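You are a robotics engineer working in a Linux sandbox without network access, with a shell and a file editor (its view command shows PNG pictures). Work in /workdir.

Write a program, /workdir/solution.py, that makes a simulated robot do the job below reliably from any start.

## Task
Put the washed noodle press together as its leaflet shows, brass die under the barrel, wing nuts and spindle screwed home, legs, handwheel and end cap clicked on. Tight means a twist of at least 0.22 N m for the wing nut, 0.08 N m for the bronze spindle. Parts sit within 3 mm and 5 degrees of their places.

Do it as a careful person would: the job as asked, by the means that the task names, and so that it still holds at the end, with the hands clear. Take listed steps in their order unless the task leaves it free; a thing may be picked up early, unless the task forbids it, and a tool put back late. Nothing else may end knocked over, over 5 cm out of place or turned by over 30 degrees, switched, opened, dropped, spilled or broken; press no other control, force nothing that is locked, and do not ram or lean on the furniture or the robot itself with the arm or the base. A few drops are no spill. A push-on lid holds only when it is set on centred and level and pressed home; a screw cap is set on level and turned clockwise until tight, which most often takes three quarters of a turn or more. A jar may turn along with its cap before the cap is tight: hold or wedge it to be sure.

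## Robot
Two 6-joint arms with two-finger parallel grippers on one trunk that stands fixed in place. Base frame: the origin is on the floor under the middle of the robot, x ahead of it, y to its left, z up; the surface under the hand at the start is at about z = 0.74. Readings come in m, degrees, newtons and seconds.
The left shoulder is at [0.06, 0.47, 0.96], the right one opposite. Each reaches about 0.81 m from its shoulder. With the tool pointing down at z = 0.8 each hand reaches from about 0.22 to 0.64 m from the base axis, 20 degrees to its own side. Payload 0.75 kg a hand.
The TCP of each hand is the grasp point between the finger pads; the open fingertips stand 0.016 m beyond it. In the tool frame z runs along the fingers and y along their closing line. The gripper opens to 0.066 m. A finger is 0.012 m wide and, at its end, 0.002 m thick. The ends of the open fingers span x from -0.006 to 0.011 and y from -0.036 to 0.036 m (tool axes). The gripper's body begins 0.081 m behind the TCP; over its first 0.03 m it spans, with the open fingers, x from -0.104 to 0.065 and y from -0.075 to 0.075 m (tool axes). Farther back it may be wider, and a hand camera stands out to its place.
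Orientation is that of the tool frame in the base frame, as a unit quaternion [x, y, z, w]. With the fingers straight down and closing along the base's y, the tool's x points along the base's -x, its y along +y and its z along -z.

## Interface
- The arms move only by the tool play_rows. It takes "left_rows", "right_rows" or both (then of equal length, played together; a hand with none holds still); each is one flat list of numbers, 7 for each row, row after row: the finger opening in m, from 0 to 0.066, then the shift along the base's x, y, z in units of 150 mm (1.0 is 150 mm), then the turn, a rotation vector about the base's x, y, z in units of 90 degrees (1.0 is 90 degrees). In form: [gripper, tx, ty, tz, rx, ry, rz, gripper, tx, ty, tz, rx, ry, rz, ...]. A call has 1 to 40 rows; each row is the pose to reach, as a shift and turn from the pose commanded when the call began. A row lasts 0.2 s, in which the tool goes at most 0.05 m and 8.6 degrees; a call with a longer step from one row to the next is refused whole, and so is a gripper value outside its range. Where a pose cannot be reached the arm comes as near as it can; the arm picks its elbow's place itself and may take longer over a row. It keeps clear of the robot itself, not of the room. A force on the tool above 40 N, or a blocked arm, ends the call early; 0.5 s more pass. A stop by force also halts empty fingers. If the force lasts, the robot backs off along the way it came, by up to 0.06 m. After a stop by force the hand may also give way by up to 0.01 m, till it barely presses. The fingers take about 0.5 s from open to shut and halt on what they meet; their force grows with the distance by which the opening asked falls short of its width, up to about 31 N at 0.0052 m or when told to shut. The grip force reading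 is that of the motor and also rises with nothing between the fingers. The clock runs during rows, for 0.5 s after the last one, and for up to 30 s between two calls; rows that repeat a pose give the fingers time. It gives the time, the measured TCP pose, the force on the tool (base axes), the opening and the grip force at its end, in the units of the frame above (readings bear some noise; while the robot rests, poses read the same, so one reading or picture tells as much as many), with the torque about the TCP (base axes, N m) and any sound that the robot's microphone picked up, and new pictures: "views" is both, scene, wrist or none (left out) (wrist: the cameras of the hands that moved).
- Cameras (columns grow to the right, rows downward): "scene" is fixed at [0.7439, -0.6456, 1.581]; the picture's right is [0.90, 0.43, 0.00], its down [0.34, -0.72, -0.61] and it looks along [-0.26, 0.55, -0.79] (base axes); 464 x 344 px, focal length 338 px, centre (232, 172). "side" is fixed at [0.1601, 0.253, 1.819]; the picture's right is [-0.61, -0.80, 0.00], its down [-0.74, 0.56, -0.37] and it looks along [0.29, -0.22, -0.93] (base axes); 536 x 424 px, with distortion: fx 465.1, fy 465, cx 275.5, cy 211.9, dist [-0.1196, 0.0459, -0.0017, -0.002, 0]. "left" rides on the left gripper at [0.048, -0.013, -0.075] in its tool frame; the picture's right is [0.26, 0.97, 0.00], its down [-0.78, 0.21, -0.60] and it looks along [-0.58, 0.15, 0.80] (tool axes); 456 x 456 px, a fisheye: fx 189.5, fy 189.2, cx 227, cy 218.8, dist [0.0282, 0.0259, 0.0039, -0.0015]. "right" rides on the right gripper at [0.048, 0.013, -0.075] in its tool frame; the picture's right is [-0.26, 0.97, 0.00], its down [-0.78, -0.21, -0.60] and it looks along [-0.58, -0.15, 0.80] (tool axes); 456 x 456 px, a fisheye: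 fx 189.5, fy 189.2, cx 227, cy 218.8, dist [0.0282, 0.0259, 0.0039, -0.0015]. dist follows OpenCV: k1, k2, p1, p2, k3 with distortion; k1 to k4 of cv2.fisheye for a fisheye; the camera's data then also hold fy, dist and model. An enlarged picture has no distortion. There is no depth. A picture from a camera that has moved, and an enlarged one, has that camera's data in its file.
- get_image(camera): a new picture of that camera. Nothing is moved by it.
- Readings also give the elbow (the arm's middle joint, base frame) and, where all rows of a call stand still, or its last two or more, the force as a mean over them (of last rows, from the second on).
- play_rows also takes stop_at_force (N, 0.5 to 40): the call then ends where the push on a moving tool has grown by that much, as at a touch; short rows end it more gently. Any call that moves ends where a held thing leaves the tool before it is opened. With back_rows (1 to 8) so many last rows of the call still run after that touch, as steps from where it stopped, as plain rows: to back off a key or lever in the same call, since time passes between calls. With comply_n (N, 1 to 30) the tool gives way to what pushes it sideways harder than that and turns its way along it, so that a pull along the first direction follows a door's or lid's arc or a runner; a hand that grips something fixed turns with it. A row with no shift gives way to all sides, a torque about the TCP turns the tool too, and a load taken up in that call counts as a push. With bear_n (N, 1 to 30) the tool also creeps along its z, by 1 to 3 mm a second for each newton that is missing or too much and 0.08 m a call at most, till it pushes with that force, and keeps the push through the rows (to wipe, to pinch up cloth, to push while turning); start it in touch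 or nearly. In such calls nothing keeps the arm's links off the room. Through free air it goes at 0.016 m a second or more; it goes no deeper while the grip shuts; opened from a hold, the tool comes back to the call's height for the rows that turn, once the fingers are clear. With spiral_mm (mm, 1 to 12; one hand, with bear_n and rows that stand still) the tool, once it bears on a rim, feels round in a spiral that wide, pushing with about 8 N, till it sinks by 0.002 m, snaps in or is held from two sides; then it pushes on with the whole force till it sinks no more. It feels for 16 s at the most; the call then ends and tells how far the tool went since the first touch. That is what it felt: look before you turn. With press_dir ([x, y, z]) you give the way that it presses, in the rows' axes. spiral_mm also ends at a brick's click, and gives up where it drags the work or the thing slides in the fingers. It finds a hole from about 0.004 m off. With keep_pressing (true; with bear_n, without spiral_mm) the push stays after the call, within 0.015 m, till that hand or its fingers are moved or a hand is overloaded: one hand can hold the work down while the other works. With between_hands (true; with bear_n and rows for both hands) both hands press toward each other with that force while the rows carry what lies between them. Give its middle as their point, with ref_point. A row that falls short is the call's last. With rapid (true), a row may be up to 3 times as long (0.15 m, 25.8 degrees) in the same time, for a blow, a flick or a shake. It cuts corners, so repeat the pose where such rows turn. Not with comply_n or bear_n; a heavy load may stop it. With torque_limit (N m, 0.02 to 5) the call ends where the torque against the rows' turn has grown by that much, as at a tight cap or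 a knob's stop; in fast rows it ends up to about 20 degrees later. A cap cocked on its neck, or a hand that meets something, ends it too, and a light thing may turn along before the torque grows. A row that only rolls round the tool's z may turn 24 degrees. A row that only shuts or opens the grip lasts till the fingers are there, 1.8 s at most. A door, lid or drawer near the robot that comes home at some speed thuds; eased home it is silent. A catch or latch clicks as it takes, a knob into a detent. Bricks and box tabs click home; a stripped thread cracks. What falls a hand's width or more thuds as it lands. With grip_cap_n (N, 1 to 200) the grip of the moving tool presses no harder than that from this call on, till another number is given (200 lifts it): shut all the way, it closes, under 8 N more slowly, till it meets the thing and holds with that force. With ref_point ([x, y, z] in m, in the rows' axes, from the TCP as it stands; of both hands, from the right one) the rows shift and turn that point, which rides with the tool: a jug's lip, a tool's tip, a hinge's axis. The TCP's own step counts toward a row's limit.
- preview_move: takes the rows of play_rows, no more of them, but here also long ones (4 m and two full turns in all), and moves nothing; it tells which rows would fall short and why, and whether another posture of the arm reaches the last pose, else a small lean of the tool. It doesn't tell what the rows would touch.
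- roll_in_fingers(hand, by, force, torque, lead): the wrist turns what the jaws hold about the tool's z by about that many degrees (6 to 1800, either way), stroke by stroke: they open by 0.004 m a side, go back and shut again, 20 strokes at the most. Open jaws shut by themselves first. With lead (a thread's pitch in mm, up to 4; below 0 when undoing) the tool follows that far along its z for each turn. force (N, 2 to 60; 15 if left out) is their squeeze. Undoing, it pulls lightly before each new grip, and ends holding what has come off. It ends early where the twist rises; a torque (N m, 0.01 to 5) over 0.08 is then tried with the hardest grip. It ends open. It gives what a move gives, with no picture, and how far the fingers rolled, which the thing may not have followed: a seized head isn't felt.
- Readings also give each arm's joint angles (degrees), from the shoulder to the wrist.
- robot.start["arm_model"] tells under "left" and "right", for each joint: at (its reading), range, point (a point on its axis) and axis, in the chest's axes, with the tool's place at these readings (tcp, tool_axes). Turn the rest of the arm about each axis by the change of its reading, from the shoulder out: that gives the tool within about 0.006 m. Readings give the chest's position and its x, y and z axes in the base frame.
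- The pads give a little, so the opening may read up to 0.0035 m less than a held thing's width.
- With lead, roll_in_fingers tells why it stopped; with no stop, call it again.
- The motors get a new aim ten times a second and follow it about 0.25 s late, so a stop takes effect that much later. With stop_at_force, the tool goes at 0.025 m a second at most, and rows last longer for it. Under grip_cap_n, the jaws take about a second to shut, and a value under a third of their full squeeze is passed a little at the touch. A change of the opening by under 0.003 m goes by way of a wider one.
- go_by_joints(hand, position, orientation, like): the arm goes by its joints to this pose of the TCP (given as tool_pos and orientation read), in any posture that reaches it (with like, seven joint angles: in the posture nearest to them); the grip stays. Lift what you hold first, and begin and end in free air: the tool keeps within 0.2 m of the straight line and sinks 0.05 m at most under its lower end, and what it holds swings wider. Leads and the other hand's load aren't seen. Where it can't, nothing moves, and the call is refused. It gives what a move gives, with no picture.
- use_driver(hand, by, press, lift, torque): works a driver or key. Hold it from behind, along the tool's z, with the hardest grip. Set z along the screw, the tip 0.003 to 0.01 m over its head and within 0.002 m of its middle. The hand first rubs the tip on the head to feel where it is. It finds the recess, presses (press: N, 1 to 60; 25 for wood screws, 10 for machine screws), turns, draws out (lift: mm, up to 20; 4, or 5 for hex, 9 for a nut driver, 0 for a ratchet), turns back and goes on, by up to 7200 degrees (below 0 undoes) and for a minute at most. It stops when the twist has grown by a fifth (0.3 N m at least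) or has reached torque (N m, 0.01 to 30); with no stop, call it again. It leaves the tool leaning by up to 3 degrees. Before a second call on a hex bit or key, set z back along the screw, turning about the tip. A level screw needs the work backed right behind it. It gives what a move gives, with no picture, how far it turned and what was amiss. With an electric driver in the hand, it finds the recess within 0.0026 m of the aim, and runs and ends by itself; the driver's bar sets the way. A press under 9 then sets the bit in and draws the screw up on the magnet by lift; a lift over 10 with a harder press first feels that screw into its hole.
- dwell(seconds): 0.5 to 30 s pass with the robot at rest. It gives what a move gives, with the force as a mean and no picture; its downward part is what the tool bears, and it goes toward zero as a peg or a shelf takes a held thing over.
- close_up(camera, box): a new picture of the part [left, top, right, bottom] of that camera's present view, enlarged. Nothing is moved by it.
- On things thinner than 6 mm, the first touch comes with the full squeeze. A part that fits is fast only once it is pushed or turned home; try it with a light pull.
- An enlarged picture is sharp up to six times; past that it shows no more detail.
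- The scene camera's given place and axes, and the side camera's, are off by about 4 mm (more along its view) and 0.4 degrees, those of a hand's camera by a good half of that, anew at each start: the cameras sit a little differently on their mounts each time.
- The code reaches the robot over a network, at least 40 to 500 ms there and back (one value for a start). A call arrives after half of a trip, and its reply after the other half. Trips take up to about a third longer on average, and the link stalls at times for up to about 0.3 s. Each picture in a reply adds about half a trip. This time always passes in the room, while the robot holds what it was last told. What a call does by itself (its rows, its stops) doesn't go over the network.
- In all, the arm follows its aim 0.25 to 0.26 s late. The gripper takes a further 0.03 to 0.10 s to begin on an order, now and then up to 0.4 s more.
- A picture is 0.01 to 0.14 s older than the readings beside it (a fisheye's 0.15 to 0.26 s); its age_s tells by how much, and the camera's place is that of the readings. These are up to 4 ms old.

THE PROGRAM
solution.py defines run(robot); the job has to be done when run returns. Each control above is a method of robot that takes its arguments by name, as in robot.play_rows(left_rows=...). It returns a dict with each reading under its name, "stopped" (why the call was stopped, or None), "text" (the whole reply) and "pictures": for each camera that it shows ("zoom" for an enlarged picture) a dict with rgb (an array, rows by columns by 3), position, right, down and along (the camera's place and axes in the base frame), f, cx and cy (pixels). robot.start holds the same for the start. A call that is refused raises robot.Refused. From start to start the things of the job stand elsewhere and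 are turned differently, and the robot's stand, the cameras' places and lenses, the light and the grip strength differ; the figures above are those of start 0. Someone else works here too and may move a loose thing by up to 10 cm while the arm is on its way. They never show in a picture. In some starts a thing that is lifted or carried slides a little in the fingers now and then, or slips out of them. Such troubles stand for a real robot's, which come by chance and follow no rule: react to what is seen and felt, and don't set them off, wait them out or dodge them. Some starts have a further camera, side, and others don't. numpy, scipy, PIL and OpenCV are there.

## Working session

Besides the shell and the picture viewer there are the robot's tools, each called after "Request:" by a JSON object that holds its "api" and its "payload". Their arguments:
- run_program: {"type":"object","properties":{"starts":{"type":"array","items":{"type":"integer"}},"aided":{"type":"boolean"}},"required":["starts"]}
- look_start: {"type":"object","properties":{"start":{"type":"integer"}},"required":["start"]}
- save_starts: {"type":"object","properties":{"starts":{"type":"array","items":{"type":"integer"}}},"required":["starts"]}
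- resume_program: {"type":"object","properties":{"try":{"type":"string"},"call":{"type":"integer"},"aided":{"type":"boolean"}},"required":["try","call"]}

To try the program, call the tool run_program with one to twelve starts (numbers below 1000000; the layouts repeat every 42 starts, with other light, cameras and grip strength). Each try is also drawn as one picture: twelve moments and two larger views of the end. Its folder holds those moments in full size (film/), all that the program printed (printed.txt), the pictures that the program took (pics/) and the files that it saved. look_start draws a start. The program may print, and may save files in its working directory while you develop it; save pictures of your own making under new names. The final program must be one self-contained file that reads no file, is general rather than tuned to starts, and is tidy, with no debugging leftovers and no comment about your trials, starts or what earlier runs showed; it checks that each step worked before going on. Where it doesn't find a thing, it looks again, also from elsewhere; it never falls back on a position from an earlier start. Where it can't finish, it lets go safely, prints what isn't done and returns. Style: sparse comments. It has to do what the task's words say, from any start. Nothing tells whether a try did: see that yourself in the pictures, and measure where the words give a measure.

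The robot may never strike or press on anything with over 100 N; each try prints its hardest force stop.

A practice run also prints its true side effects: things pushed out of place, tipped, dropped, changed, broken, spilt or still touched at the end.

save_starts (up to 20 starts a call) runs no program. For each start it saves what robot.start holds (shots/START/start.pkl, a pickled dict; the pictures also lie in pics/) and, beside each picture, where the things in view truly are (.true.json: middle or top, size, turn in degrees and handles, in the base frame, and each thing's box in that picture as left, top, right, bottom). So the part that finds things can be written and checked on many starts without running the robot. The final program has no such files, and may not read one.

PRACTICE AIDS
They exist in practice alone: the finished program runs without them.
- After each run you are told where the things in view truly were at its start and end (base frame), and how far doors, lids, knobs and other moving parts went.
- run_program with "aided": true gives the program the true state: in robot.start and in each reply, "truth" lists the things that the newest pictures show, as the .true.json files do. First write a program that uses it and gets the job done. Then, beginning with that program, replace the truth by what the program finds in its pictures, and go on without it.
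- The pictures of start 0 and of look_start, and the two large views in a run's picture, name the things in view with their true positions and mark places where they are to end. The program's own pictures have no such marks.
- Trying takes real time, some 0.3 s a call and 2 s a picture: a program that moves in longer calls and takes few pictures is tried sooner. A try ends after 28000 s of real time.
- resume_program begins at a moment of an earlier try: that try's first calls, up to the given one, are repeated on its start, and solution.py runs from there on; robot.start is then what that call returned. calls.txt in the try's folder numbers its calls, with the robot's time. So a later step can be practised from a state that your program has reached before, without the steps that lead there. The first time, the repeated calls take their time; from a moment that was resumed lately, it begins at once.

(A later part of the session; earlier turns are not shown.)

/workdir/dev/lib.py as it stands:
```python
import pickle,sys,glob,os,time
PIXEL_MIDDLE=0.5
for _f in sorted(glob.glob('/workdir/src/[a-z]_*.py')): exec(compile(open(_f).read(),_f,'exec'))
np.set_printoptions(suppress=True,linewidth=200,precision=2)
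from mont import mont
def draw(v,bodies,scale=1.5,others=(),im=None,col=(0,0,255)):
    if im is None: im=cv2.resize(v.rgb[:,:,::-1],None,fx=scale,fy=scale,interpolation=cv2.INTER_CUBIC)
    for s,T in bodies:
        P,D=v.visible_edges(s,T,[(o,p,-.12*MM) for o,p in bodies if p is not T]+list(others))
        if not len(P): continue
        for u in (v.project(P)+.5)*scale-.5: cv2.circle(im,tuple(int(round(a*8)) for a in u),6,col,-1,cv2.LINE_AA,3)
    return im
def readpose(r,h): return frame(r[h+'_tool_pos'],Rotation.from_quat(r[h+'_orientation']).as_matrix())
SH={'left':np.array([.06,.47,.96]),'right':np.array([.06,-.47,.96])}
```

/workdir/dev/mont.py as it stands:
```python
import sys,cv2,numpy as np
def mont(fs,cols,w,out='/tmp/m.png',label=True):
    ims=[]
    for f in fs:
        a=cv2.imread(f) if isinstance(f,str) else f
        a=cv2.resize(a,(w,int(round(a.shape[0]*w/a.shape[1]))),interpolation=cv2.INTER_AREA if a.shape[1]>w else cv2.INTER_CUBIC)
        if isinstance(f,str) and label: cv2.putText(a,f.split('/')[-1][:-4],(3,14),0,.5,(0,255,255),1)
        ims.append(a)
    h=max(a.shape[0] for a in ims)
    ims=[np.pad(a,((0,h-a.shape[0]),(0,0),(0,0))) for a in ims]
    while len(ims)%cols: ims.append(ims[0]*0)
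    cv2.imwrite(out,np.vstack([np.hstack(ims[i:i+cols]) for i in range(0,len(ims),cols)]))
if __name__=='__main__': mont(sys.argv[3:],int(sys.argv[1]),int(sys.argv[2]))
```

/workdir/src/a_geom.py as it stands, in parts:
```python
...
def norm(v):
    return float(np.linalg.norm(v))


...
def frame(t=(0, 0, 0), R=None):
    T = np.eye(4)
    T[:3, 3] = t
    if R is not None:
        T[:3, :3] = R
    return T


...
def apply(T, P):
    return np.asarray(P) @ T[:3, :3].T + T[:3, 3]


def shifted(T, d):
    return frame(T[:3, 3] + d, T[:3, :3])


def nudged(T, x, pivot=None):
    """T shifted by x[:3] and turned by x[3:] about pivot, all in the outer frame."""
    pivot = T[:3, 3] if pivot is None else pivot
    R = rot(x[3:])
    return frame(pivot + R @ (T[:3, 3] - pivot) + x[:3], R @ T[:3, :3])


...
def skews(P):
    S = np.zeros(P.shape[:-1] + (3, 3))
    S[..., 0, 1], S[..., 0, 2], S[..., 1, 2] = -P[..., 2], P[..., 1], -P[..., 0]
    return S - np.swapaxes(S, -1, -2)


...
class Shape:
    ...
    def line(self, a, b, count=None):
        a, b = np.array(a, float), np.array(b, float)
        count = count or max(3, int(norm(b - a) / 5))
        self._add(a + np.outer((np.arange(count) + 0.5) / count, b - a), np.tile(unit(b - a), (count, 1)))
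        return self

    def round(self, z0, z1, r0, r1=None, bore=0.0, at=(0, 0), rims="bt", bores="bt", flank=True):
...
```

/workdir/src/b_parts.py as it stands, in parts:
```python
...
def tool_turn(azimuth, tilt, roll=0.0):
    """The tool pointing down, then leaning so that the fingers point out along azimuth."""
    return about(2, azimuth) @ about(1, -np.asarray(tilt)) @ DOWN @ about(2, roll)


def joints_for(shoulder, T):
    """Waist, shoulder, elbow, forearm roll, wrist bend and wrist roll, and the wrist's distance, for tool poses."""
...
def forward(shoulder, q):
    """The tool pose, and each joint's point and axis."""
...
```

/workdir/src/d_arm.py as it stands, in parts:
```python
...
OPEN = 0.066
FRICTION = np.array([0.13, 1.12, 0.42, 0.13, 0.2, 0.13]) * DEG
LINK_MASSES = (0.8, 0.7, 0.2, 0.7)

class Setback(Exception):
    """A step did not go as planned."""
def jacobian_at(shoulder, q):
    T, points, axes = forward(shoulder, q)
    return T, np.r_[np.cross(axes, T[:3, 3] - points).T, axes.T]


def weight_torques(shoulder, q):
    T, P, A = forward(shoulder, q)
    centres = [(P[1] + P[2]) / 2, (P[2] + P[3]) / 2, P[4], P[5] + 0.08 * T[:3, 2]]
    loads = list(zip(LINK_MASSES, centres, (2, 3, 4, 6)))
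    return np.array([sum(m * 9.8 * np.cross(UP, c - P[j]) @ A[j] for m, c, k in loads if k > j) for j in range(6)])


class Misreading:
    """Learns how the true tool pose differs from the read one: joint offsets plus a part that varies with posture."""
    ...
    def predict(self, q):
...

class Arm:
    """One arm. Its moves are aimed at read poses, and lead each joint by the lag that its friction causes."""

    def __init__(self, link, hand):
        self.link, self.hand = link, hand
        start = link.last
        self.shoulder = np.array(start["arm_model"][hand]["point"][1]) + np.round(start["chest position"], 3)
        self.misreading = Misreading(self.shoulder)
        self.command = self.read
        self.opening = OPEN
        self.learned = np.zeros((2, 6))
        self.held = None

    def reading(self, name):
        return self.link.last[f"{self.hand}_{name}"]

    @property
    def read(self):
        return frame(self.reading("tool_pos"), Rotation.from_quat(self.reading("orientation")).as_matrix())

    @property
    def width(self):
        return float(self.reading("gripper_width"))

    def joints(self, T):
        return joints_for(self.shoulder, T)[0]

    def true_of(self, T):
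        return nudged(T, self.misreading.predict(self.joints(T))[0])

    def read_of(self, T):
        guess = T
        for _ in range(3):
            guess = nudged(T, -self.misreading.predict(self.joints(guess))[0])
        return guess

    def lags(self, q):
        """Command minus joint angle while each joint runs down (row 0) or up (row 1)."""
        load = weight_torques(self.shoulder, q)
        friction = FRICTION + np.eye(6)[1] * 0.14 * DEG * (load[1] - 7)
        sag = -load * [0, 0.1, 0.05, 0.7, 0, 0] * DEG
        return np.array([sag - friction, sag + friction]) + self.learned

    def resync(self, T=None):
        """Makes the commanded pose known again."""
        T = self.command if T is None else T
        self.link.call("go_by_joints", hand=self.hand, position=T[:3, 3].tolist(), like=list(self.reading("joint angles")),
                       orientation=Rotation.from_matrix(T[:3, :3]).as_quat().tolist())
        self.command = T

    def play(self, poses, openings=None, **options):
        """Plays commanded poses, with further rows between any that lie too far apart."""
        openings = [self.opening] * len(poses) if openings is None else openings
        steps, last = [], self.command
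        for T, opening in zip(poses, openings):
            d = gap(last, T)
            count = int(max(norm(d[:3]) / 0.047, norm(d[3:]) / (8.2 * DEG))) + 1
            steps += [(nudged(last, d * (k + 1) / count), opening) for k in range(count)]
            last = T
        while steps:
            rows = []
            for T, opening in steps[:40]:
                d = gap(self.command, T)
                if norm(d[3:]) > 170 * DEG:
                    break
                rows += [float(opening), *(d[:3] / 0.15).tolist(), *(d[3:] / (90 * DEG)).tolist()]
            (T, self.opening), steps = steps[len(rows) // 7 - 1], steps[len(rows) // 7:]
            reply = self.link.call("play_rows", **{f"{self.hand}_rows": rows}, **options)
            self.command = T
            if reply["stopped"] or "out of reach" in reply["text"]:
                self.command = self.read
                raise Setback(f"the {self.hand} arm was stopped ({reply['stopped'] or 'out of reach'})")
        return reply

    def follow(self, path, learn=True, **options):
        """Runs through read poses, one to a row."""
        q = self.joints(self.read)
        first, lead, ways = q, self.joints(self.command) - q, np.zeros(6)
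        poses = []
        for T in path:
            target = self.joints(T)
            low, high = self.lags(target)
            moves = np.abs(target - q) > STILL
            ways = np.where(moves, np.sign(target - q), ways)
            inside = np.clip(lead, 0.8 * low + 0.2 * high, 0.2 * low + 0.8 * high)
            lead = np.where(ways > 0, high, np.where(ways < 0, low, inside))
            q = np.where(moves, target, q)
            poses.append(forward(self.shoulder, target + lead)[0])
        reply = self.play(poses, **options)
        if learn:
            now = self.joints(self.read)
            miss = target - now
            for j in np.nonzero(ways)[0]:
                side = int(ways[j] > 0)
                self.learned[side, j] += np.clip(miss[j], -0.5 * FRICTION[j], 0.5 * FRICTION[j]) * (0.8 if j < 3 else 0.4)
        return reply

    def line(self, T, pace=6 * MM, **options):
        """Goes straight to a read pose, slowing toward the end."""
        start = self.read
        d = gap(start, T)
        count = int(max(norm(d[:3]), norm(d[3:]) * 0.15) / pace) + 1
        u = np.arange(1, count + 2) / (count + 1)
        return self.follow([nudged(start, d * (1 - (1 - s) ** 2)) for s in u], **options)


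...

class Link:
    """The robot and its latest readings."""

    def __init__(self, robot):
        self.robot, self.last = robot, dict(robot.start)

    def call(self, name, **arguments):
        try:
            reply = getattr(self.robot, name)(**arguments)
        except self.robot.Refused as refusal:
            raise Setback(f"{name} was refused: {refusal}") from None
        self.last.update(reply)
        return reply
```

Request:
{"api": "run_program", "payload": {"starts": [0,4]}}

```text
start 0: the program ran to its end; ended at 323 s after 203 calls; force stops 0; side effects: none; picture: runs/009_start0/film.png
truly, at the start (base frame, m): green press base middle [0.539, -0.014, 0.756], turned 6.0 degrees; white catch dish middle [0.345, 0.292, 0.754], turned -90.0 degrees; press table middle [0.584, 0.266, 0.807], turned -90.0 degrees; brass die middle [0.332, 0.028, 0.749], turned -100.0 degrees; black die middle [0.368, -0.051, 0.749], turned -59.0 degrees; white die middle [0.319, -0.162, 0.749], turned 93.0 degrees; orange seal middle [0.306, 0.111, 0.752], turned -83.0 degrees; steel barrel middle [0.352, 0.195, 0.775], turned -85.0 degrees; cream piston middle [0.468, -0.157, 0.778], turned -93.0 degrees; blue barrel lid middle [0.498, -0.235, 0.748], turned -84.0 degrees; green yoke middle [0.617, -0.209, 0.747], turned -82.0 degrees; steel leg middle [0.385, 0.364, 0.775], turned 67.0 degrees; steel leg middle [0.492, 0.226, 0.775], turned -46.0 degrees; steel leg middle [0.466, 0.164, 0.775], turned -92.0 degrees; steel leg middle [0.389, 0.05, 0.775], turned 47.0 degrees; wing nut middle [0.332, -0.231, 0.749], turned -157.0 degrees
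truly, at the end (base frame, m): green press base middle [0.539, -0.014, 0.756], turned 6.0 degrees; white catch dish middle [0.345, 0.292, 0.754], turned -90.0 degrees; press table middle [0.584, 0.266, 0.807], turned -90.0 degrees; brass die middle [0.332, 0.028, 0.749], turned -100.0 degrees; black die middle [0.368, -0.051, 0.749], turned -59.0 degrees; white die middle [0.319, -0.162, 0.749], turned 93.0 degrees; orange seal middle [0.306, 0.111, 0.752], turned -83.0 degrees; steel barrel middle [0.352, 0.195, 0.775], turned -85.0 degrees; cream piston middle [0.468, -0.157, 0.778], turned -93.0 degrees; blue barrel lid middle [0.498, -0.235, 0.748], turned -84.0 degrees; green yoke middle [0.617, -0.209, 0.747], turned -82.0 degrees; steel leg middle [0.385, 0.364, 0.775], turned 67.0 degrees; steel leg middle [0.492, 0.226, 0.775], turned -46.0 degrees; steel leg middle [0.466, 0.164, 0.775], turned -92.0 degrees; steel leg middle [0.389, 0.05, 0.775], turned 47.0 degrees; wing nut middle [0.332, -0.231, 0.749], turned -157.0 degrees
resync 1.0 [-0.5   0.   -1.2   0.11  0.23  0.12] t: 1.0
left_tool_pos: [0.3337, 0.1172, 1.0203]
left_orientation: [-0.001, 1.0, 0.006, -0.005]
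left_f
resync 1.0999999999999996 [ 0.3  -0.2  -1.   -0.11  0.    0.  ] 
{'stopped': None, 'text': 'every row is in reach', 'every row is in reach': '', 'pictures': {}}
left [[ 0.05 -0.94 -0.04 -0.1  -0.25  0.14]
 [-0.09 -1.01  0.2  -0.18 -0.11  0.09]]
left [[ 0.03 -0.87  0.03 -0.04  0.01  0.06]
 [ 0.04 -0.69 -0.22 -0.11 -0.16 -0.06]]
right [[ 0.01 -0.82 -0.1   0.01 -0.29 -0.15]
 [ 0.02 -0.95 -0.06  0.06 -0.2  -0.  ]]
right [[-0.1  -0.41 -0.45  0.04 -0.09 -0.14]
 [-0.01 -0.54 -0.04  0.03 -0.06  0.08]]

start 4: the program ran to its end; ended at 270 s after 203 calls; force stops 0; side effects: none; picture: runs/009_start4/film.png
truly, at the start (base frame, m): green press base middle [0.459, -0.004, 0.756], turned -92.0 degrees; white catch dish middle [0.345, 0.292, 0.754], turned -90.0 degrees; press table middle [0.571, 0.266, 0.807], turned -111.0 degrees; brass die middle [0.325, 0.04, 0.749], turned -98.0 degrees; black die middle [0.362, -0.26, 0.749], turned -111.0 degrees; white die middle [0.328, -0.159, 0.749], turned 160.0 degrees; orange seal middle [0.325, 0.112, 0.752], turned -90.0 degrees; steel barrel middle [0.332, 0.194, 0.775], turned -86.0 degrees; cream piston middle [0.449, -0.162, 0.778], turned -107.0 degrees; blue barrel lid middle [0.467, -0.242, 0.748], turned -88.0 degrees; green yoke middle [0.619, -0.292, 0.747], turned 89.0 degrees; steel leg middle [0.373, 0.363, 0.775], turned 179.0 degrees; steel leg middle [0.451, 0.325, 0.775], turned 37.0 degrees; steel leg middle [0.432, 0.232, 0.775], turned 47.0 degrees; steel leg middle [0.4, 0.184, 0.775], turned -105.0 degrees; wing nut middle [0.512, -0.426, 0.749], turned -70.0 degrees
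truly, at the end (base frame, m): green press base middle [0.459, -0.004, 0.756], turned -92.0 degrees; white catch dish middle [0.345, 0.292, 0.754], turned -90.0 degrees; press table middle [0.571, 0.266, 0.807], turned -111.0 degrees; brass die middle [0.325, 0.04, 0.749], turned -98.0 degrees; black die middle [0.362, -0.26, 0.749], turned -111.0 degrees; white die middle [0.328, -0.159, 0.749], turned 160.0 degrees; orange seal middle [0.325, 0.112, 0.752], turned -90.0 degrees; steel barrel middle [0.332, 0.194, 0.775], turned -86.0 degrees; cream piston middle [0.449, -0.162, 0.778], turned -107.0 degrees; blue barrel lid middle [0.467, -0.242, 0.748], turned -88.0 degrees; green yoke middle [0.619, -0.292, 0.747], turned 89.0 degrees; steel leg middle [0.373, 0.363, 0.775], turned 179.0 degrees; steel leg middle [0.451, 0.325, 0.775], turned 37.0 degrees; steel leg middle [0.432, 0.232, 0.775], turned 47.0 degrees; steel leg middle [0.4, 0.184, 0.775], turned -105.0 degrees; wing nut middle [0.512, -0.426, 0.749], turned -70.0 degrees
resync 0.8 [ 0.5   0.   -2.2   0.23  0.11 -0.  ] t: 0.8
left_tool_pos: [0.3509, 0.053, 1.0282]
left_orientation: [0.0, 1.0, 0.008, -0.005]
left_ft_fo
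resync 0.7999999999999998 [ 0.    0.2  -0.9  -0.23  0.11  0.  ] 
{'stopped': None, 'text': 'every row is in reach', 'every row is in reach': '', 'pictures': {}}
left [[-0.09 -0.99  0.08 -0.01 -0.1  -0.  ]
 [ 0.02 -0.99  0.01  0.   -0.18  0.13]]
left [[-0.06 -1.05 -0.09 -0.03 -0.12 -0.14]
 [-0.11 -0.72 -0.04  0.02 -0.14  0.04]]
right [[ 0.11 -0.72 -0.11 -0.04 -0.1   0.04]
 [-0.06 -0.96 -0.31 -0.08 -0.16  0.05]]
right [[ 0.01 -0.76 -0.08  0.01 -0.18 -0.09]
 [-0.   -0.82 -0.14  0.03 -0.09  0.09]]
```

```bash
cd /workdir/dev; cat > t10.py <<'E'
from lib import *
import sys
U=np.r_[[MM]*3,[DEG]*3]
D=sum([pickle.load(open(f,'rb')) for f in glob.glob(f'../runs/{sys.argv[1]}_start*/d.pkl')],[])
for tag in dict.fromkeys(d['tag'] for d in D):
    E=np.array([gap(d['T'],d['read'])/U for d in D if d['tag']==tag])
    print(tag,len(E),'rms',np.sqrt((E**2).mean(0)),'xy pct50/90/max',np.percentile(np.hypot(E[:,0],E[:,1]),[50,90,100]),'mean z %.2f'%E[:,2].mean())
for d in D[9:18]+D[30:42]:
    J=lambda T:joints_for(SH[d['h']],T)[0]/DEG
    print(d['tag'],'want',J(d['T'])-J(d['before'][0]),'got',(J(d['read'])-J(d['before'][0]))[:5],'lead',(J(d['cmd'])-J(d['read']))[:5],(gap(d['T'],d['read'])/U)[:3])
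E
python3 t10.py 009 | sed 's/  */ /g'
```

```text
0 80 rms [0.82 0.91 2.61 0.25 0.24 0.16] xy pct50/90/max [0.95 1.87 2.61] mean z -0.84
1 80 rms [0.74 0.73 1.83 0.2 0.23 0.13] xy pct50/90/max [0.89 1.57 2.22] mean z -0.41
2 80 rms [0.72 0.62 1.35 0.18 0.18 0.14] xy pct50/90/max [0.76 1.5 2.24] mean z -0.18
down 32 rms [0.63 0.63 0.86 0.15 0.17 0.16] xy pct50/90/max [0.65 1.37 2.05] mean z 0.06
down2 32 rms [0.69 0.71 1.47 0.2 0.18 0.12] xy pct50/90/max [0.84 1.33 1.97] mean z -0.53
up 32 rms [0.63 0.71 1.08 0.15 0.14 0.15] xy pct50/90/max [0.76 1.41 1.9 ] mean z 0.07
hover 32 rms [0.64 0.62 0.98 0.15 0.12 0.15] xy pct50/90/max [0.81 1.27 1.64] mean z 0.06
0 want [ 0.12 1.05 -3.03 1.16 2.65 -0.65] got [ 0.28 1.19 -2.58 0.58 2.6 ] lead [ 0.02 -0.38 -0.98 0.64 0.25] [-0.92 1.41 -4.84]
1 want [-0.17 -0.15 -0.45 0.58 0.05 -0.41] got [-0.14 -0.17 -0.32 0.75 0.2 ] lead [-0.14 -3.14 -0.83 -0.08 -0.04] [-0.22 1.11 -1.04]
2 want [-0.02 0.02 -0.14 -0.17 -0.15 0.08] got [-0.03 0.26 -0.69 -0.02 0.28] lead [-0.12 -0.6 -0.24 -0.34 -0.77] [ 0.68 -0.29 0.36]
0 want [ 0.22 -0.13 0.84 -1.41 -1.52 0.79] got [ 0.12 -0.04 0.7 -1.03 -1.23] lead [ 0.23 -3.24 0.53 -0.61 -0.67] [-0.41 0.01 -0.51]
1 want [ 0.1 -0.09 0.15 -0.38 -0.28 0.38] got [ 0.05 -0.19 0.45 -0.04 -0.26] lead [ 0.24 -3.11 0.2 -0.59 -0.45] [-0.71 0.91 -1.01]
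2 want [ 0.06 0.11 -0.3 -0.34 -0.03 0.31] got [ 0.12 0.05 -0.16 -0.2 0.05] lead [ 0.16 -0.5 -0.78 -0.42 -0.38] [ 0.19 1.31 -0.61]
0 want [-0.49 -0.15 -0.3 0.61 1.01 -0.54] got [-0.5 -0.35 0.04 0.76 1.07] lead [-0.12 -2.92 -1.09 -0.09 0.16] [-0.78 1.12 -0.18]
1 want [ 0.01 0.21 -0.34 -0.14 -0.06 0.13] got [-0.02 0.24 -0.47 -0.5 -0.15] lead [-0.03 -0.54 -0.79 0.05 -0.34] [-0.28 -1.38 0.72]
2 want [ 0.03 -0.03 0.13 0.35 0.09 -0.24] got [ 0. -0.07 0.51 0.47 0.08] lead [ 0.2 -2.93 -0.04 -0.09 0.21] [-0.98 0.92 -2.28]
down want [ 0.29 1.16 0.07 -0.81 -1.31 0.32] got [ 0.18 1.14 0.2 -0.46 -1.36] lead [ 0.28 -0.41 -0.11 -0.56 -0.24] [-0.5 -0.1 -0.6]
down2 want [ 0.11 0.52 0.9 -0.34 -1.47 0.32] got [ 0.1 0.54 0.65 -0.08 -1.19] lead [ 0.23 -0.44 0.16 -0.51 -0.55] [0.5 0.3 0.9]
up want [ 0.01 -1.65 -4.51 -0.27 6.1 0.18] got [ 0.05 -1.76 -3.88 -0.11 5.74] lead [ 0.11 -2.81 -1.36 -0.42 0.47] [-0.2 1.4 -2.5]
hover want [-0.04 0.8 1.97 -0.15 -2.93 0.06] got [ 0.01 0.5 2.59 -0.68 -3.37] lead [-0.19 -0.14 -0.53 0.23 0.13] [-1.1 0. -0.1]
down want [-0.05 0.73 0.52 0.53 -1.12 -0.69] got [-0.04 0.74 0.69 0.08 -1.54] lead [-0.19 -0.21 -0.26 0.48 0.14] [-0.3 -1.1 -0.5]
down2 want [-0.01 0.49 0.85 0.45 -1.11 -0.62] got [-0.03 0.59 0.76 0.84 -1.17] lead [-0.09 -0.3 -0.13 -0.33 -0.17] [ 0.8 0.2 -0.3]
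up want [ 0.02 -1.72 -4.66 -0.38 6.44 0.37] got [ 0.07 -1.57 -4.54 -0.19 6.38] lead [ 0.18 -2.99 -1.02 -0.47 0.2 ] [ 0.5 1. -2.5]
hover want [-0.05 0.53 2.48 -0.2 -3.23 -0.15] got [-0.1 0.66 2.24 -0.45 -3.1 ] lead [-0.14 -0.4 0.08 -0.05 -0.34] [-0.5 -1.2 0. ]
down want [ 0.05 0.31 1.36 0.25 -1.7 -0.18] got [ 0.18 0.3 1.32 0.51 -1.7 ] lead [ 0.07 -0.36 0.06 -0.23 -0.25] [1.5 1.4 0.5]
down2 want [-0.12 0.52 1.07 -0.26 -1.52 0.15] got [-0.16 0.66 0.92 -0.17 -1.24] lead [-0.11 -0.51 0.19 -0.35 -0.53] [-0.4 0.1 -1.2]
up want [ 0.03 -1.77 -4.61 -0.08 6.1 -0.11] got [ 0.09 -1.58 -4.9 -0.3 6.23] lead [ 0.08 -3.14 -0.7 -0.08 0.04] [ 0.5 -0.3 -0.3]
hover want [-0.06 0.5 2.9 0.22 -3.42 -0. ] got [-0.06 0.57 2.66 0.51 -3.22] lead [-0.12 -0.56 0.4 -0.29 -0.49] [0.7 0.4 0.4]
```

```bash
cd /workdir/dev; cat > t9.py <<'E'
from lib import *
O=pickle.load(open('calres.pkl','rb'))
U=np.r_[[MM]*3,[DEG]*3]
for st,h in((4,'left'),(0,'right')):
  R=[r for r in O[st] if r['h']==h]
  Q=np.array([joints_for(SH[h],r['read'])[0]/DEG for r in R]); A=np.array([r['r'][h+'_joint angles'] for r in R])[:,[0,1,3,4,5,6]]
  s=np.array([np.sign(np.corrcoef(Q[:,j],A[:,j])[0,1]) for j in range(6)]); o=(Q-A*s).mean(0)
  print(s,o,(Q-A*s).std(0))
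  E=np.array([gap(r['read'],forward(SH[h],(a*s+o)*DEG)[0])/U for r,a in zip(R,A)]); print(E.std(0))
for r,a in list(zip(R,A))[43:]:
    print(r['tag'],joints_for(SH[h],r['cmd']@frame(R=rot(np.array([-.69,-.8,0])*DEG)))[0]/DEG,a*s+o,r['read'][:3,3]*1000)
E
python3 t9.py | sed 's/  */ /g'
```

```text
[-1. 1. 1. -1. 1. -1.] [ 0.01 -78.8 -11.18 -0.02 -0.07 -0.02] [0.04 0.05 0.07 0.12 0.1 0.14]
[0.29 0.26 0.38 0.07 0.06 0.07]
[1. 1. 1. 1. 1. 1.] [ -0.01 -78.79 -11.21 0.02 -0.03 0.03] [0.04 0.05 0.07 0.09 0.08 0.1 ]
[0.27 0.24 0.41 0.06 0.07 0.06]
step0 [ 43.09 -47.1 75.46 1.64 30.86 -1.65] [ 43.09 -46.39 74.69 1.52 32.37 -1.47] [476.6 -76.6 865.3]
step0 [ 43.09 -47.44 76.07 1.65 30.59 -1.67] [ 43.09 -46.39 75.29 1.52 32.07 -1.47] [474.9 -78. 862.3]
step0 [ 43.09 -47.78 76.67 1.67 30.33 -1.69] [ 43.09 -46.49 75.99 1.52 31.77 -1.47] [472.6 -80.5 858.4]
step0 [ 43.09 -48.12 77.27 1.68 30.06 -1.7 ] [ 43.09 -46.49 76.39 1.52 31.67 -1.47] [471.4 -81.5 856.4]
step0 [ 43.09 -48.45 77.86 1.69 29.8 -1.72] [ 43.09 -46.59 77.29 1.52 31.17 -1.47] [468.7 -84. 852.3]
step0 [ 43.09 -48.78 78.45 1.71 29.55 -1.74] [ 43.09 -46.79 77.99 1.52 30.87 -1.47] [467.2 -85.7 850.8]
step0 [ 43.09 -48.45 77.86 1.69 29.8 -1.72] [ 43.09 -46.79 77.99 1.52 30.87 -1.47] [467.1 -85.7 851.2]
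step0 [ 43.09 -48.12 77.27 1.68 30.06 -1.7 ] [ 43.09 -46.89 77.39 1.52 31.17 -1.47] [468.5 -84.1 854.3]
step0 [ 43.09 -47.78 76.67 1.67 30.33 -1.69] [ 43.09 -46.89 76.99 1.52 31.27 -1.47] [470.2 -82.5 857.2]
step0 [ 43.09 -47.44 76.07 1.65 30.59 -1.67] [ 43.09 -46.89 76.29 1.52 31.57 -1.47] [472.3 -80.7 860.9]
step0 [ 43.09 -47.1 75.46 1.64 30.86 -1.65] [ 43.09 -46.89 75.69 1.52 31.87 -1.47] [474.2 -78.7 864.5]
step0 [ 43.09 -46.76 74.85 1.62 31.13 -1.63] [ 43.09 -46.79 75.19 1.52 32.07 -1.47] [475.7 -77.1 866.9]
step1 [ 43.33 -46.76 74.85 1.38 31.12 -1.22] [ 43.19 -46.79 74.89 1.32 32.27 -1.07] [476. -76.2 867.9]
step1 [ 43.58 -46.76 74.85 1.14 31.12 -0.81] [ 43.39 -46.79 74.79 1.02 32.27 -0.67] [475. -74.4 868.4]
step1 [ 43.82 -46.76 74.84 0.9 31.11 -0.4 ] [ 43.69 -46.79 74.79 0.82 32.27 -0.27] [473.8 -73. 868.3]
step1 [ 44.06 -46.76 74.84 0.67 31.11 0.02] [ 43.99 -46.69 74.79 0.52 32.27 0.23] [472.2 -71.1 868.5]
step1 [ 44.3 -46.75 74.83 0.43 31.12 0.43] [ 44.19 -46.69 74.69 0.42 32.27 0.53] [471.1 -70.1 868.3]
step1 [ 44.54 -46.74 74.82 0.19 31.12 0.84] [ 44.39 -46.69 74.69 0.12 32.27 0.93] [469.5 -68.2 868.5]
step1 [ 44.3 -46.75 74.83 0.43 31.12 0.43] [ 44.39 -46.69 74.69 0.22 32.27 0.73] [469.4 -67.9 868.5]
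step1 [ 44.06 -46.76 74.84 0.67 31.11 0.02] [ 44.19 -46.69 74.59 0.52 32.27 0.33] [470.9 -69.1 868.4]
step1 [ 43.82 -46.76 74.84 0.9 31.11 -0.4 ] [ 44.09 -46.69 74.59 0.62 32.27 0.13] [471.7 -69.9 868.2]
step1 [ 43.58 -46.76 74.85 1.14 31.12 -0.81] [ 43.69 -46.59 74.59 0.92 32.27 -0.47] [473.7 -72.2 868.1]
step1 [ 43.33 -46.76 74.85 1.38 31.12 -1.22] [ 43.49 -46.59 74.59 1.12 32.27 -0.87] [475.2 -73.4 868.4]
step1 [ 43.09 -46.76 74.85 1.62 31.13 -1.63] [ 43.19 -46.59 74.59 1.42 32.27 -1.27] [476.6 -74.8 868.1]
step2 [ 43.09 -46.58 74.95 1.64 30.84 -1.65] [ 43.19 -46.59 74.49 1.42 32.27 -1.27] [476.8 -74.9 868. ]
step2 [ 43.09 -46.39 75.05 1.65 30.55 -1.67] [ 43.19 -46.59 74.59 1.42 31.97 -1.27] [477.4 -74.2 868.1]
step2 [ 43.09 -46.21 75.15 1.66 30.27 -1.68] [ 43.19 -46.49 74.59 1.42 31.97 -1.27] [477.3 -74.4 867.6]
step2 [ 43.09 -46.02 75.25 1.68 29.98 -1.7 ] [ 43.19 -46.49 74.69 1.42 31.47 -1.27] [478.1 -74.2 867.4]
step2 [ 43.09 -45.83 75.34 1.69 29.7 -1.72] [ 43.19 -46.19 74.79 1.42 31.27 -1.27] [478.1 -74.2 864.4]
step2 [ 43.09 -45.64 75.43 1.71 29.42 -1.73] [ 43.19 -45.99 74.79 1.42 30.97 -1.27] [478.2 -74.1 862.5]
step2 [ 43.09 -45.83 75.34 1.69 29.7 -1.72] [ 43.19 -45.99 74.89 1.42 30.97 -1.27] [478.1 -74.1 861.8]
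step2 [ 43.09 -46.02 75.25 1.68 29.98 -1.7 ] [ 43.19 -45.89 74.89 1.42 31.07 -1.27] [477.8 -74.5 861.3]
step2 [ 43.09 -46.21 75.15 1.66 30.27 -1.68] [ 43.19 -45.89 74.89 1.42 31.37 -1.27] [477.3 -75.3 860.9]
step2 [ 43.09 -46.39 75.05 1.65 30.55 -1.67] [ 43.19 -45.89 74.79 1.42 31.67 -1.37] [476.8 -75.7 860.5]
step2 [ 43.09 -46.58 74.95 1.64 30.84 -1.65] [ 43.19 -45.89 74.79 1.42 31.87 -1.37] [476.3 -75.7 860.5]
step2 [ 43.09 -46.76 74.85 1.62 31.13 -1.63] [ 43.19 -45.89 74.69 1.42 32.17 -1.37] [475.9 -76.1 860.4]
```

```bash
cd /workdir/dev; cat > t10.py <<'E'
from lib import *
from scipy.optimize import least_squares
D=sum([pickle.load(open(f,'rb')) for f in glob.glob(f'../runs/009_start*/d.pkl')],[])
J=lambda d,T:joints_for(SH[d['h']],T)[0]/DEG
q0=np.array([J(d,d['before'][0]) for d in D]);c0=np.array([J(d,d['before'][1]) for d in D]);q1=np.array([J(d,d['read']) for d in D]);c1=np.array([J(d,d['cmd']) for d in D])
g=np.array([weight_torques(SH[d['h']],q*DEG) for d,q in zip(D,q1)])
img=np.full((700,1500,3),255,np.uint8)
for j in range(6):
    ox,oy=(j%3)*500+250,(j//3)*350+175
    cv2.line(img,(ox-240,oy),(ox+240,oy),(200,200,200));cv2.line(img,(ox,oy-170),(ox,oy+170),(200,200,200))
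    sx=240/(1.5 if j else .6); sy=170/[.5,2,1.5,1,1,1][j]; mid=(c1-q1)[:,j].mean()
    for k in range(len(D)):
        l0=(c0-q0)[k,j]-mid
        cv2.circle(img,(int(ox+np.clip((q1-q0)[k,j]*sx,-240,240)),int(oy-np.clip(((c1-q1)[k,j]-mid)*sy,-170,170))),2,(0,0,255) if l0>0 else (255,0,0),-1)
    def f(x):
        d=(q1-q0)[:,j]; edge=x[0]+x[1]*(g[:,j]-g[:,j].mean())+np.sign(d)*(x[2]+x[4]*(g[:,j]-g[:,j].mean())); l0=(c0-q0)[:,j]
        return np.r_[(l0+(edge-l0)*(1-np.exp(-np.abs(d)/abs(x[3])))-(c1-q1)[:,j]),x[1]*.1,x[4]*.1]
    r=least_squares(f,[mid,0,.5,.1,0],loss='soft_l1',f_scale=.2); print(j,r.x,r.fun.std(),g[:,j].mean(),g[:,j].std())
cv2.imwrite('/tmp/m.png',img)
E
python3 t10.py
```

```text
0 [-0.   -0.    0.13 -0.04  0.  ] 0.12536091370865038 0.0 0.0
1 [-1.55 -0.2   1.21  0.01  0.11] 0.6970397363244186 7.887952519040959 0.9120671056842964
2 [-0.33 -0.08  0.4   0.05 -0.02] 0.33065342833587047 3.7316663398784082 0.21188624056450625
3 [-0.04  2.29 -0.02  0.24  0.4 ] 0.19068420464818048 0.0004245656494513748 0.005100368679917697
4 [-0.15 -0.44  0.13  0.26 -0.06] 0.2668600014471754 0.22886352649181627 0.08510062585426166
5 [ 0.03 -0.   -0.02  0.33  0.  ] 0.2248898595243041 2.654647696297986e-18 4.1494104093804624e-17
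```

View /tmp/m.png

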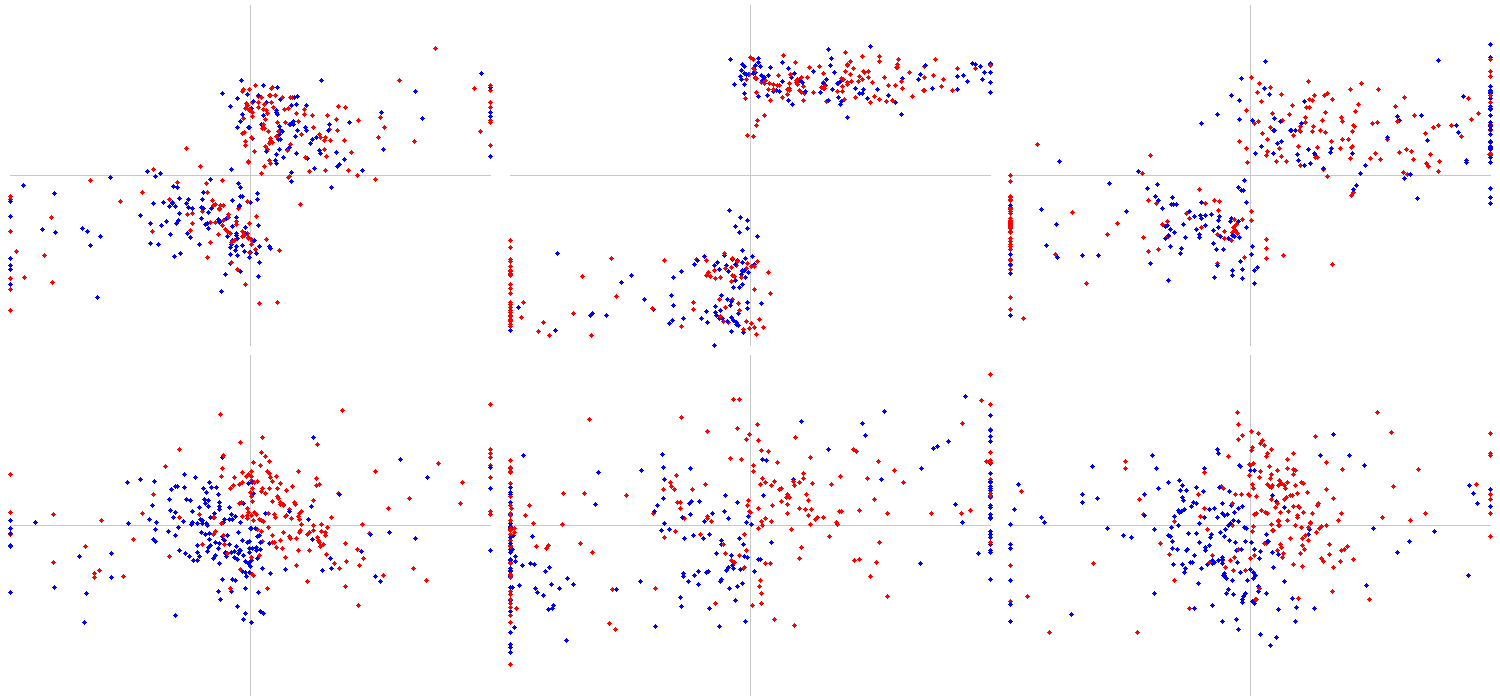

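```bash
cd /workdir; python3 - <<'E'
s=open('src/d_arm.py').read()
a=s.index('class Arm:'); b=s.index('class Link:')
new='''class Arm:
    """One arm. Its moves are aimed at read poses, and lead each joint by the lag that its friction causes."""

    def __init__(self, link, hand):
        self.link, self.hand = link, hand
        start = link.last
        self.shoulder = np.array(start["arm_model"][hand]["point"][1]) + np.round(start["chest position"], 3)
        self.signs = np.array([-1, 1, 1, -1, 1, -1]) if hand == "left" else np.ones(6)
        self.misreading = Misreading(self.shoulder)
        self.command = self.reported
        self.opening = OPEN
        self.learned = np.zeros((2, 6))
        self.held = None

    def reading(self, name):
        return self.link.last[f"{self.hand}_{name}"]

    @property
    def reported(self):
        return frame(self.reading("tool_pos"), Rotation.from_quat(self.reading("orientation")).as_matrix())

    @property
    def angles(self):
        """The joint angles that agree best with the angles and the pose as read."""
        q = (np.delete(self.reading("joint angles"), 2) * self.signs + JOINT_ZEROS) * DEG
        T, J = jacobian_at(self.shoulder, q)
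        weights = 1 / np.array([0.12 * MM] * 3 + [0.09 * DEG] * 3)
        J = J * weights[:, None]
        return q + np.linalg.solve(J.T @ J + np.eye(6) / (0.03 * DEG) ** 2, J.T @ (gap(T, self.reported) * weights))

    @property
    def read(self):
        return self.pose_at(self.angles)

    @property
    def width(self):
        return float(self.reading("gripper_width"))

    def joints(self, T):
        return joints_for(self.shoulder, T)[0]

    def pose_at(self, q):
        return forward(self.shoulder, q)[0]

    def true_of(self, T):
        return nudged(T, self.misreading.predict(self.joints(T))[0])

    def read_of(self, T):
        guess = T
        for _ in range(3):
            guess = nudged(T, -self.misreading.predict(self.joints(guess))[0])
        return guess

    def lags(self, q):
        """Command minus joint angle while each joint runs down (row 0) or up (row 1)."""
        load = weight_torques(self.shoulder, q)
        friction = FRICTION + np.eye(6)[1] * 0.12 * DEG * (load[1] - 7)
        sag = -load * SAG
        return np.array([sag - friction, sag + friction]) + self.learned

    def resync(self, T=None):
        """Makes the commanded pose known again."""
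        T = self.command if T is None else T
        self.link.call("go_by_joints", hand=self.hand, position=T[:3, 3].tolist(), like=list(self.reading("joint angles")),
                       orientation=Rotation.from_matrix(T[:3, :3]).as_quat().tolist())
        self.command = T

    def play(self, poses, openings=None, **options):
        """Plays commanded poses, with further rows between any that lie too far apart."""
        openings = [self.opening] * len(poses) if openings is None else openings
        steps, last = [], self.command
        for T, opening in zip(poses, openings):
            d = gap(last, T)
            count = int(max(norm(d[:3]) / 0.047, norm(d[3:]) / (8.2 * DEG))) + 1
            steps += [(nudged(last, d * (k + 1) / count), opening) for k in range(count)]
            last = T
        while steps:
            rows = []
            for T, opening in steps[:40]:
                d = gap(self.command, T)
                if norm(d[3:]) > 170 * DEG:
                    break
                rows += [float(opening), *(d[:3] / 0.15).tolist(), *(d[3:] / (90 * DEG)).tolist()]
            (T, self.opening), steps = steps[len(rows) // 7 - 1], steps[len(rows) // 7:]
            reply = self.link.call("play_rows", **{f"{self.hand}_rows": rows}, **options)
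            self.command = T
            if reply["stopped"] or "out of reach" in reply["text"]:
                self.command = self.read
                raise Setback(f"the {self.hand} arm was stopped ({reply['stopped'] or 'out of reach'})")
        return reply

    def follow(self, path, learn=True, **options):
        """Runs through joint angles, one set to a row, after a row that takes up the friction."""
        q = self.angles
        lead, ways, poses = self.joints(self.command) - q, np.zeros(6), []
        for target in path:
            low, high = self.lags(target)
            moves = np.abs(target - q) > STILL
            ways = np.where(moves, np.sign(target - q), ways)
            before, lead = lead, np.where(ways > 0, high, np.where(ways < 0, low, lead))
            if not poses and np.abs(lead - before)[1:3].max() > 0.5 * DEG:
                poses.append(self.pose_at(q + before + 0.85 * (lead - before)))
            q = np.where(moves, target, q)
            poses.append(self.pose_at(target + lead))
        reply = self.play(poses, **options)
        if learn:
            miss = np.clip(target - self.angles, -0.5 * FRICTION, 0.5 * FRICTION)
            for j in np.nonzero(ways)[0]:
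                self.learned[int(ways[j] > 0), j] += miss[j] * (0.6 if j == 1 else 0.3)
        return reply

    def line(self, T, pace=5 * MM, **options):
        """Goes straight to a read pose, slowing toward the end."""
        start = self.read
        d = gap(start, T)
        count = int(max(norm(d[:3]), norm(d[3:]) * 0.15) / pace) + 2
        u = 1 - (1 - np.arange(1, count + 1) / count) ** 2
        return self.follow([self.joints(nudged(start, d * s)) for s in u], **options)

    def wrist_step(self, q, point, shift):
        """The turn of the wrist joints alone that shifts a point of the tool sideways."""
        T, J = jacobian_at(self.shoulder, q)
        lever = (J[:3] - skews(T[:3, :3] @ point) @ J[3:])[:2, 3:]
        A = np.vstack([lever / (0.02 * MM), J[3:, 3:] / (np.array([[1], [1], [0.3]]) * DEG)])
        return np.r_[0, 0, 0, np.linalg.lstsq(A, np.r_[shift[:2] / (0.02 * MM), 0, 0, 0], rcond=None)[0]]

    def trim(self, point, goal, within=0.25 * MM, tries=4):
        """Brings a point of the tool over goal by the wrist, whose joints have little friction."""
        for _ in range(tries):
            miss = goal - apply(self.read, point)
            if norm(miss[:2]) < within:
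                break
            q = self.angles
            step = self.wrist_step(q, point, miss)
            self.follow([q + 0.7 * step, q + step])


'''
s=s[:a]+new+s[b:]
s=s.replace('''FRICTION = np.array([0.13, 1.12, 0.42, 0.13, 0.2, 0.13]) * DEG
''','''JOINT_ZEROS = np.array([0, -78.795, -11.19, 0, -0.04, 0])
FRICTION = np.array([0.13, 1.15, 0.42, 0.1, 0.14, 0.1]) * DEG
SAG = np.array([0, 0.2, 0.09, 0.65, 0.65, 0]) * DEG
STILL = np.array([0.015, 0.015, 0.03, 0.04, 0.03, 0.04]) * DEG
''')
open('src/d_arm.py','w').write(s)
E
cat > solution.py <<'E'
import sys; sys.path.insert(0,'/workdir/dev')
from lib import *
U=np.r_[[MM]*3,[DEG]*3]
def run(robot):
    L=Link(robot); A={h:Arm(L,h) for h in HANDS}; rng=np.random.default_rng(0); D=[]
    for h in HANDS:
        a=A[h]; a.resync()
        sg=1 if h=='left' else -1
        a.play([frame([.2,sg*.6,1.05],DOWN)])
    for h in HANDS:
      a=A[h]; sg=1 if h=='left' else -1
      for p,tilt in(([.55,sg*.03,.93],40),([.45,sg*.15,.9],15)):
        az=np.arctan2(p[1]-sg*.47,p[0]-.06); H=frame(p,tool_turn(az,tilt*DEG))
        a.line(shifted(H,[0,0,.1]),pace=.04,learn=False); a.line(H,pace=.02)
        def rec(tag,T,fn):
            before=(a.read,a.command,a.learned.copy()); fn(); D.append(dict(h=h,tag=tag,T=T,before=before,read=a.read,cmd=a.command,t=L.last['t'],F=a.reading('ft_force')))
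        for i in range(7):
            T=nudged(H,np.r_[rng.normal(size=3)*2*MM,rng.normal(size=3)*.5*DEG])
            T1=shifted(T,[0,0,.012]); rec('up',T1,lambda:a.line(T1))
            rec('hover',T,lambda:a.line(T))
            for k in range(3): rec(f'trim{k}',T,lambda:a.trim(np.zeros(3),T[:3,3],tries=1))
            q=a.angles; e=np.eye(6)[1]*.55*DEG
            rec('sh',a.pose_at(q+e),lambda:a.follow([q+e*s for s in(.4,.8,1)]))
        print(h,a.learned/DEG)
        a.line(shifted(H,[0,0,.1]),pace=.04,learn=False)
      a.line(frame([.2,sg*.6,1.05],DOWN),pace=.04,learn=False)
    pickle.dump(D,open('d.pkl','wb'))
E
cat > dev/t10.py <<'E'
from lib import *
import sys
U=np.r_[[MM]*3,[DEG]*3]
D=sum([pickle.load(open(f,'rb')) for f in glob.glob(f'../runs/{sys.argv[1]}_start*/d.pkl')],[])
for tag in dict.fromkeys(d['tag'] for d in D):
    E=np.array([gap(d['T'],d['read'])/U for d in D if d['tag']==tag])
    print(tag,len(E),'rms',np.sqrt((E**2).mean(0)),'xy pct50/90/max',np.percentile(np.hypot(E[:,0],E[:,1]),[50,90,100]),'mean z %.2f'%E[:,2].mean())
for d in D[12:30]:
    J=lambda T:joints_for(SH[d['h']],T)[0]/DEG
    print(d['tag'],'cmd',J(d['cmd'])-J(d['before'][1]),'got',(J(d['read'])-J(d['before'][0])),'lead',(J(d['cmd'])-J(d['read']))[:5],(gap(d['T'],d['read'])/U)[:3])
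E
```

```text
(no output)
```

Request:
{"api": "run_program", "payload": {"starts": [4]}}

```text
start 4: the program ran to its end; ended at 250 s after 173 calls; force stops 0; side effects: none; picture: runs/010_start4/film.png
truly, at the start (base frame, m): green press base middle [0.459, -0.004, 0.756], turned -92.0 degrees; white catch dish middle [0.345, 0.292, 0.754], turned -90.0 degrees; press table middle [0.571, 0.266, 0.807], turned -111.0 degrees; brass die middle [0.325, 0.04, 0.749], turned -98.0 degrees; black die middle [0.362, -0.26, 0.749], turned -111.0 degrees; white die middle [0.328, -0.159, 0.749], turned 160.0 degrees; orange seal middle [0.325, 0.112, 0.752], turned -90.0 degrees; steel barrel middle [0.332, 0.194, 0.775], turned -86.0 degrees; cream piston middle [0.449, -0.162, 0.778], turned -107.0 degrees; blue barrel lid middle [0.467, -0.242, 0.748], turned -88.0 degrees; green yoke middle [0.619, -0.292, 0.747], turned 89.0 degrees; steel leg middle [0.373, 0.363, 0.775], turned 179.0 degrees; steel leg middle [0.451, 0.325, 0.775], turned 37.0 degrees; steel leg middle [0.432, 0.232, 0.775], turned 47.0 degrees; steel leg middle [0.4, 0.184, 0.775], turned -105.0 degrees; wing nut middle [0.512, -0.426, 0.749], turned -70.0 degrees
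truly, at the end (base frame, m): green press base middle [0.459, -0.004, 0.756], turned -92.0 degrees; white catch dish middle [0.345, 0.292, 0.754], turned -90.0 degrees; press table middle [0.571, 0.266, 0.807], turned -111.0 degrees; brass die middle [0.325, 0.04, 0.749], turned -98.0 degrees; black die middle [0.362, -0.26, 0.749], turned -111.0 degrees; white die middle [0.328, -0.159, 0.749], turned 160.0 degrees; orange seal middle [0.325, 0.112, 0.752], turned -90.0 degrees; steel barrel middle [0.332, 0.194, 0.775], turned -86.0 degrees; cream piston middle [0.449, -0.162, 0.778], turned -107.0 degrees; blue barrel lid middle [0.467, -0.242, 0.748], turned -88.0 degrees; green yoke middle [0.619, -0.292, 0.747], turned 89.0 degrees; steel leg middle [0.373, 0.363, 0.775], turned 179.0 degrees; steel leg middle [0.451, 0.325, 0.775], turned 37.0 degrees; steel leg middle [0.432, 0.232, 0.775], turned 47.0 degrees; steel leg middle [0.4, 0.184, 0.775], turned -105.0 degrees; wing nut middle [0.512, -0.426, 0.749], turned -70.0 degrees
left [[-0.07 -0.04  0.11 -0.12 -0.12 -0.02]
 [ 0.03  0.17  0.15  0.02 -0.05  0.06]]
left [[-0.07  0.03  0.03 -0.03 -0.19 -0.1 ]
 [-0.    0.06  0.02  0.11 -0.05  0.01]]
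right [[ 0.04  0.    0.12 -0.06 -0.03 -0.03]
 [-0.04 -0.01 -0.09  0.02  0.04  0.07]]
right [[ 0.04  0.05 -0.01 -0.08 -0.11 -0.01]
 [-0.02  0.1  -0.22  0.06  0.02  0.06]]
```

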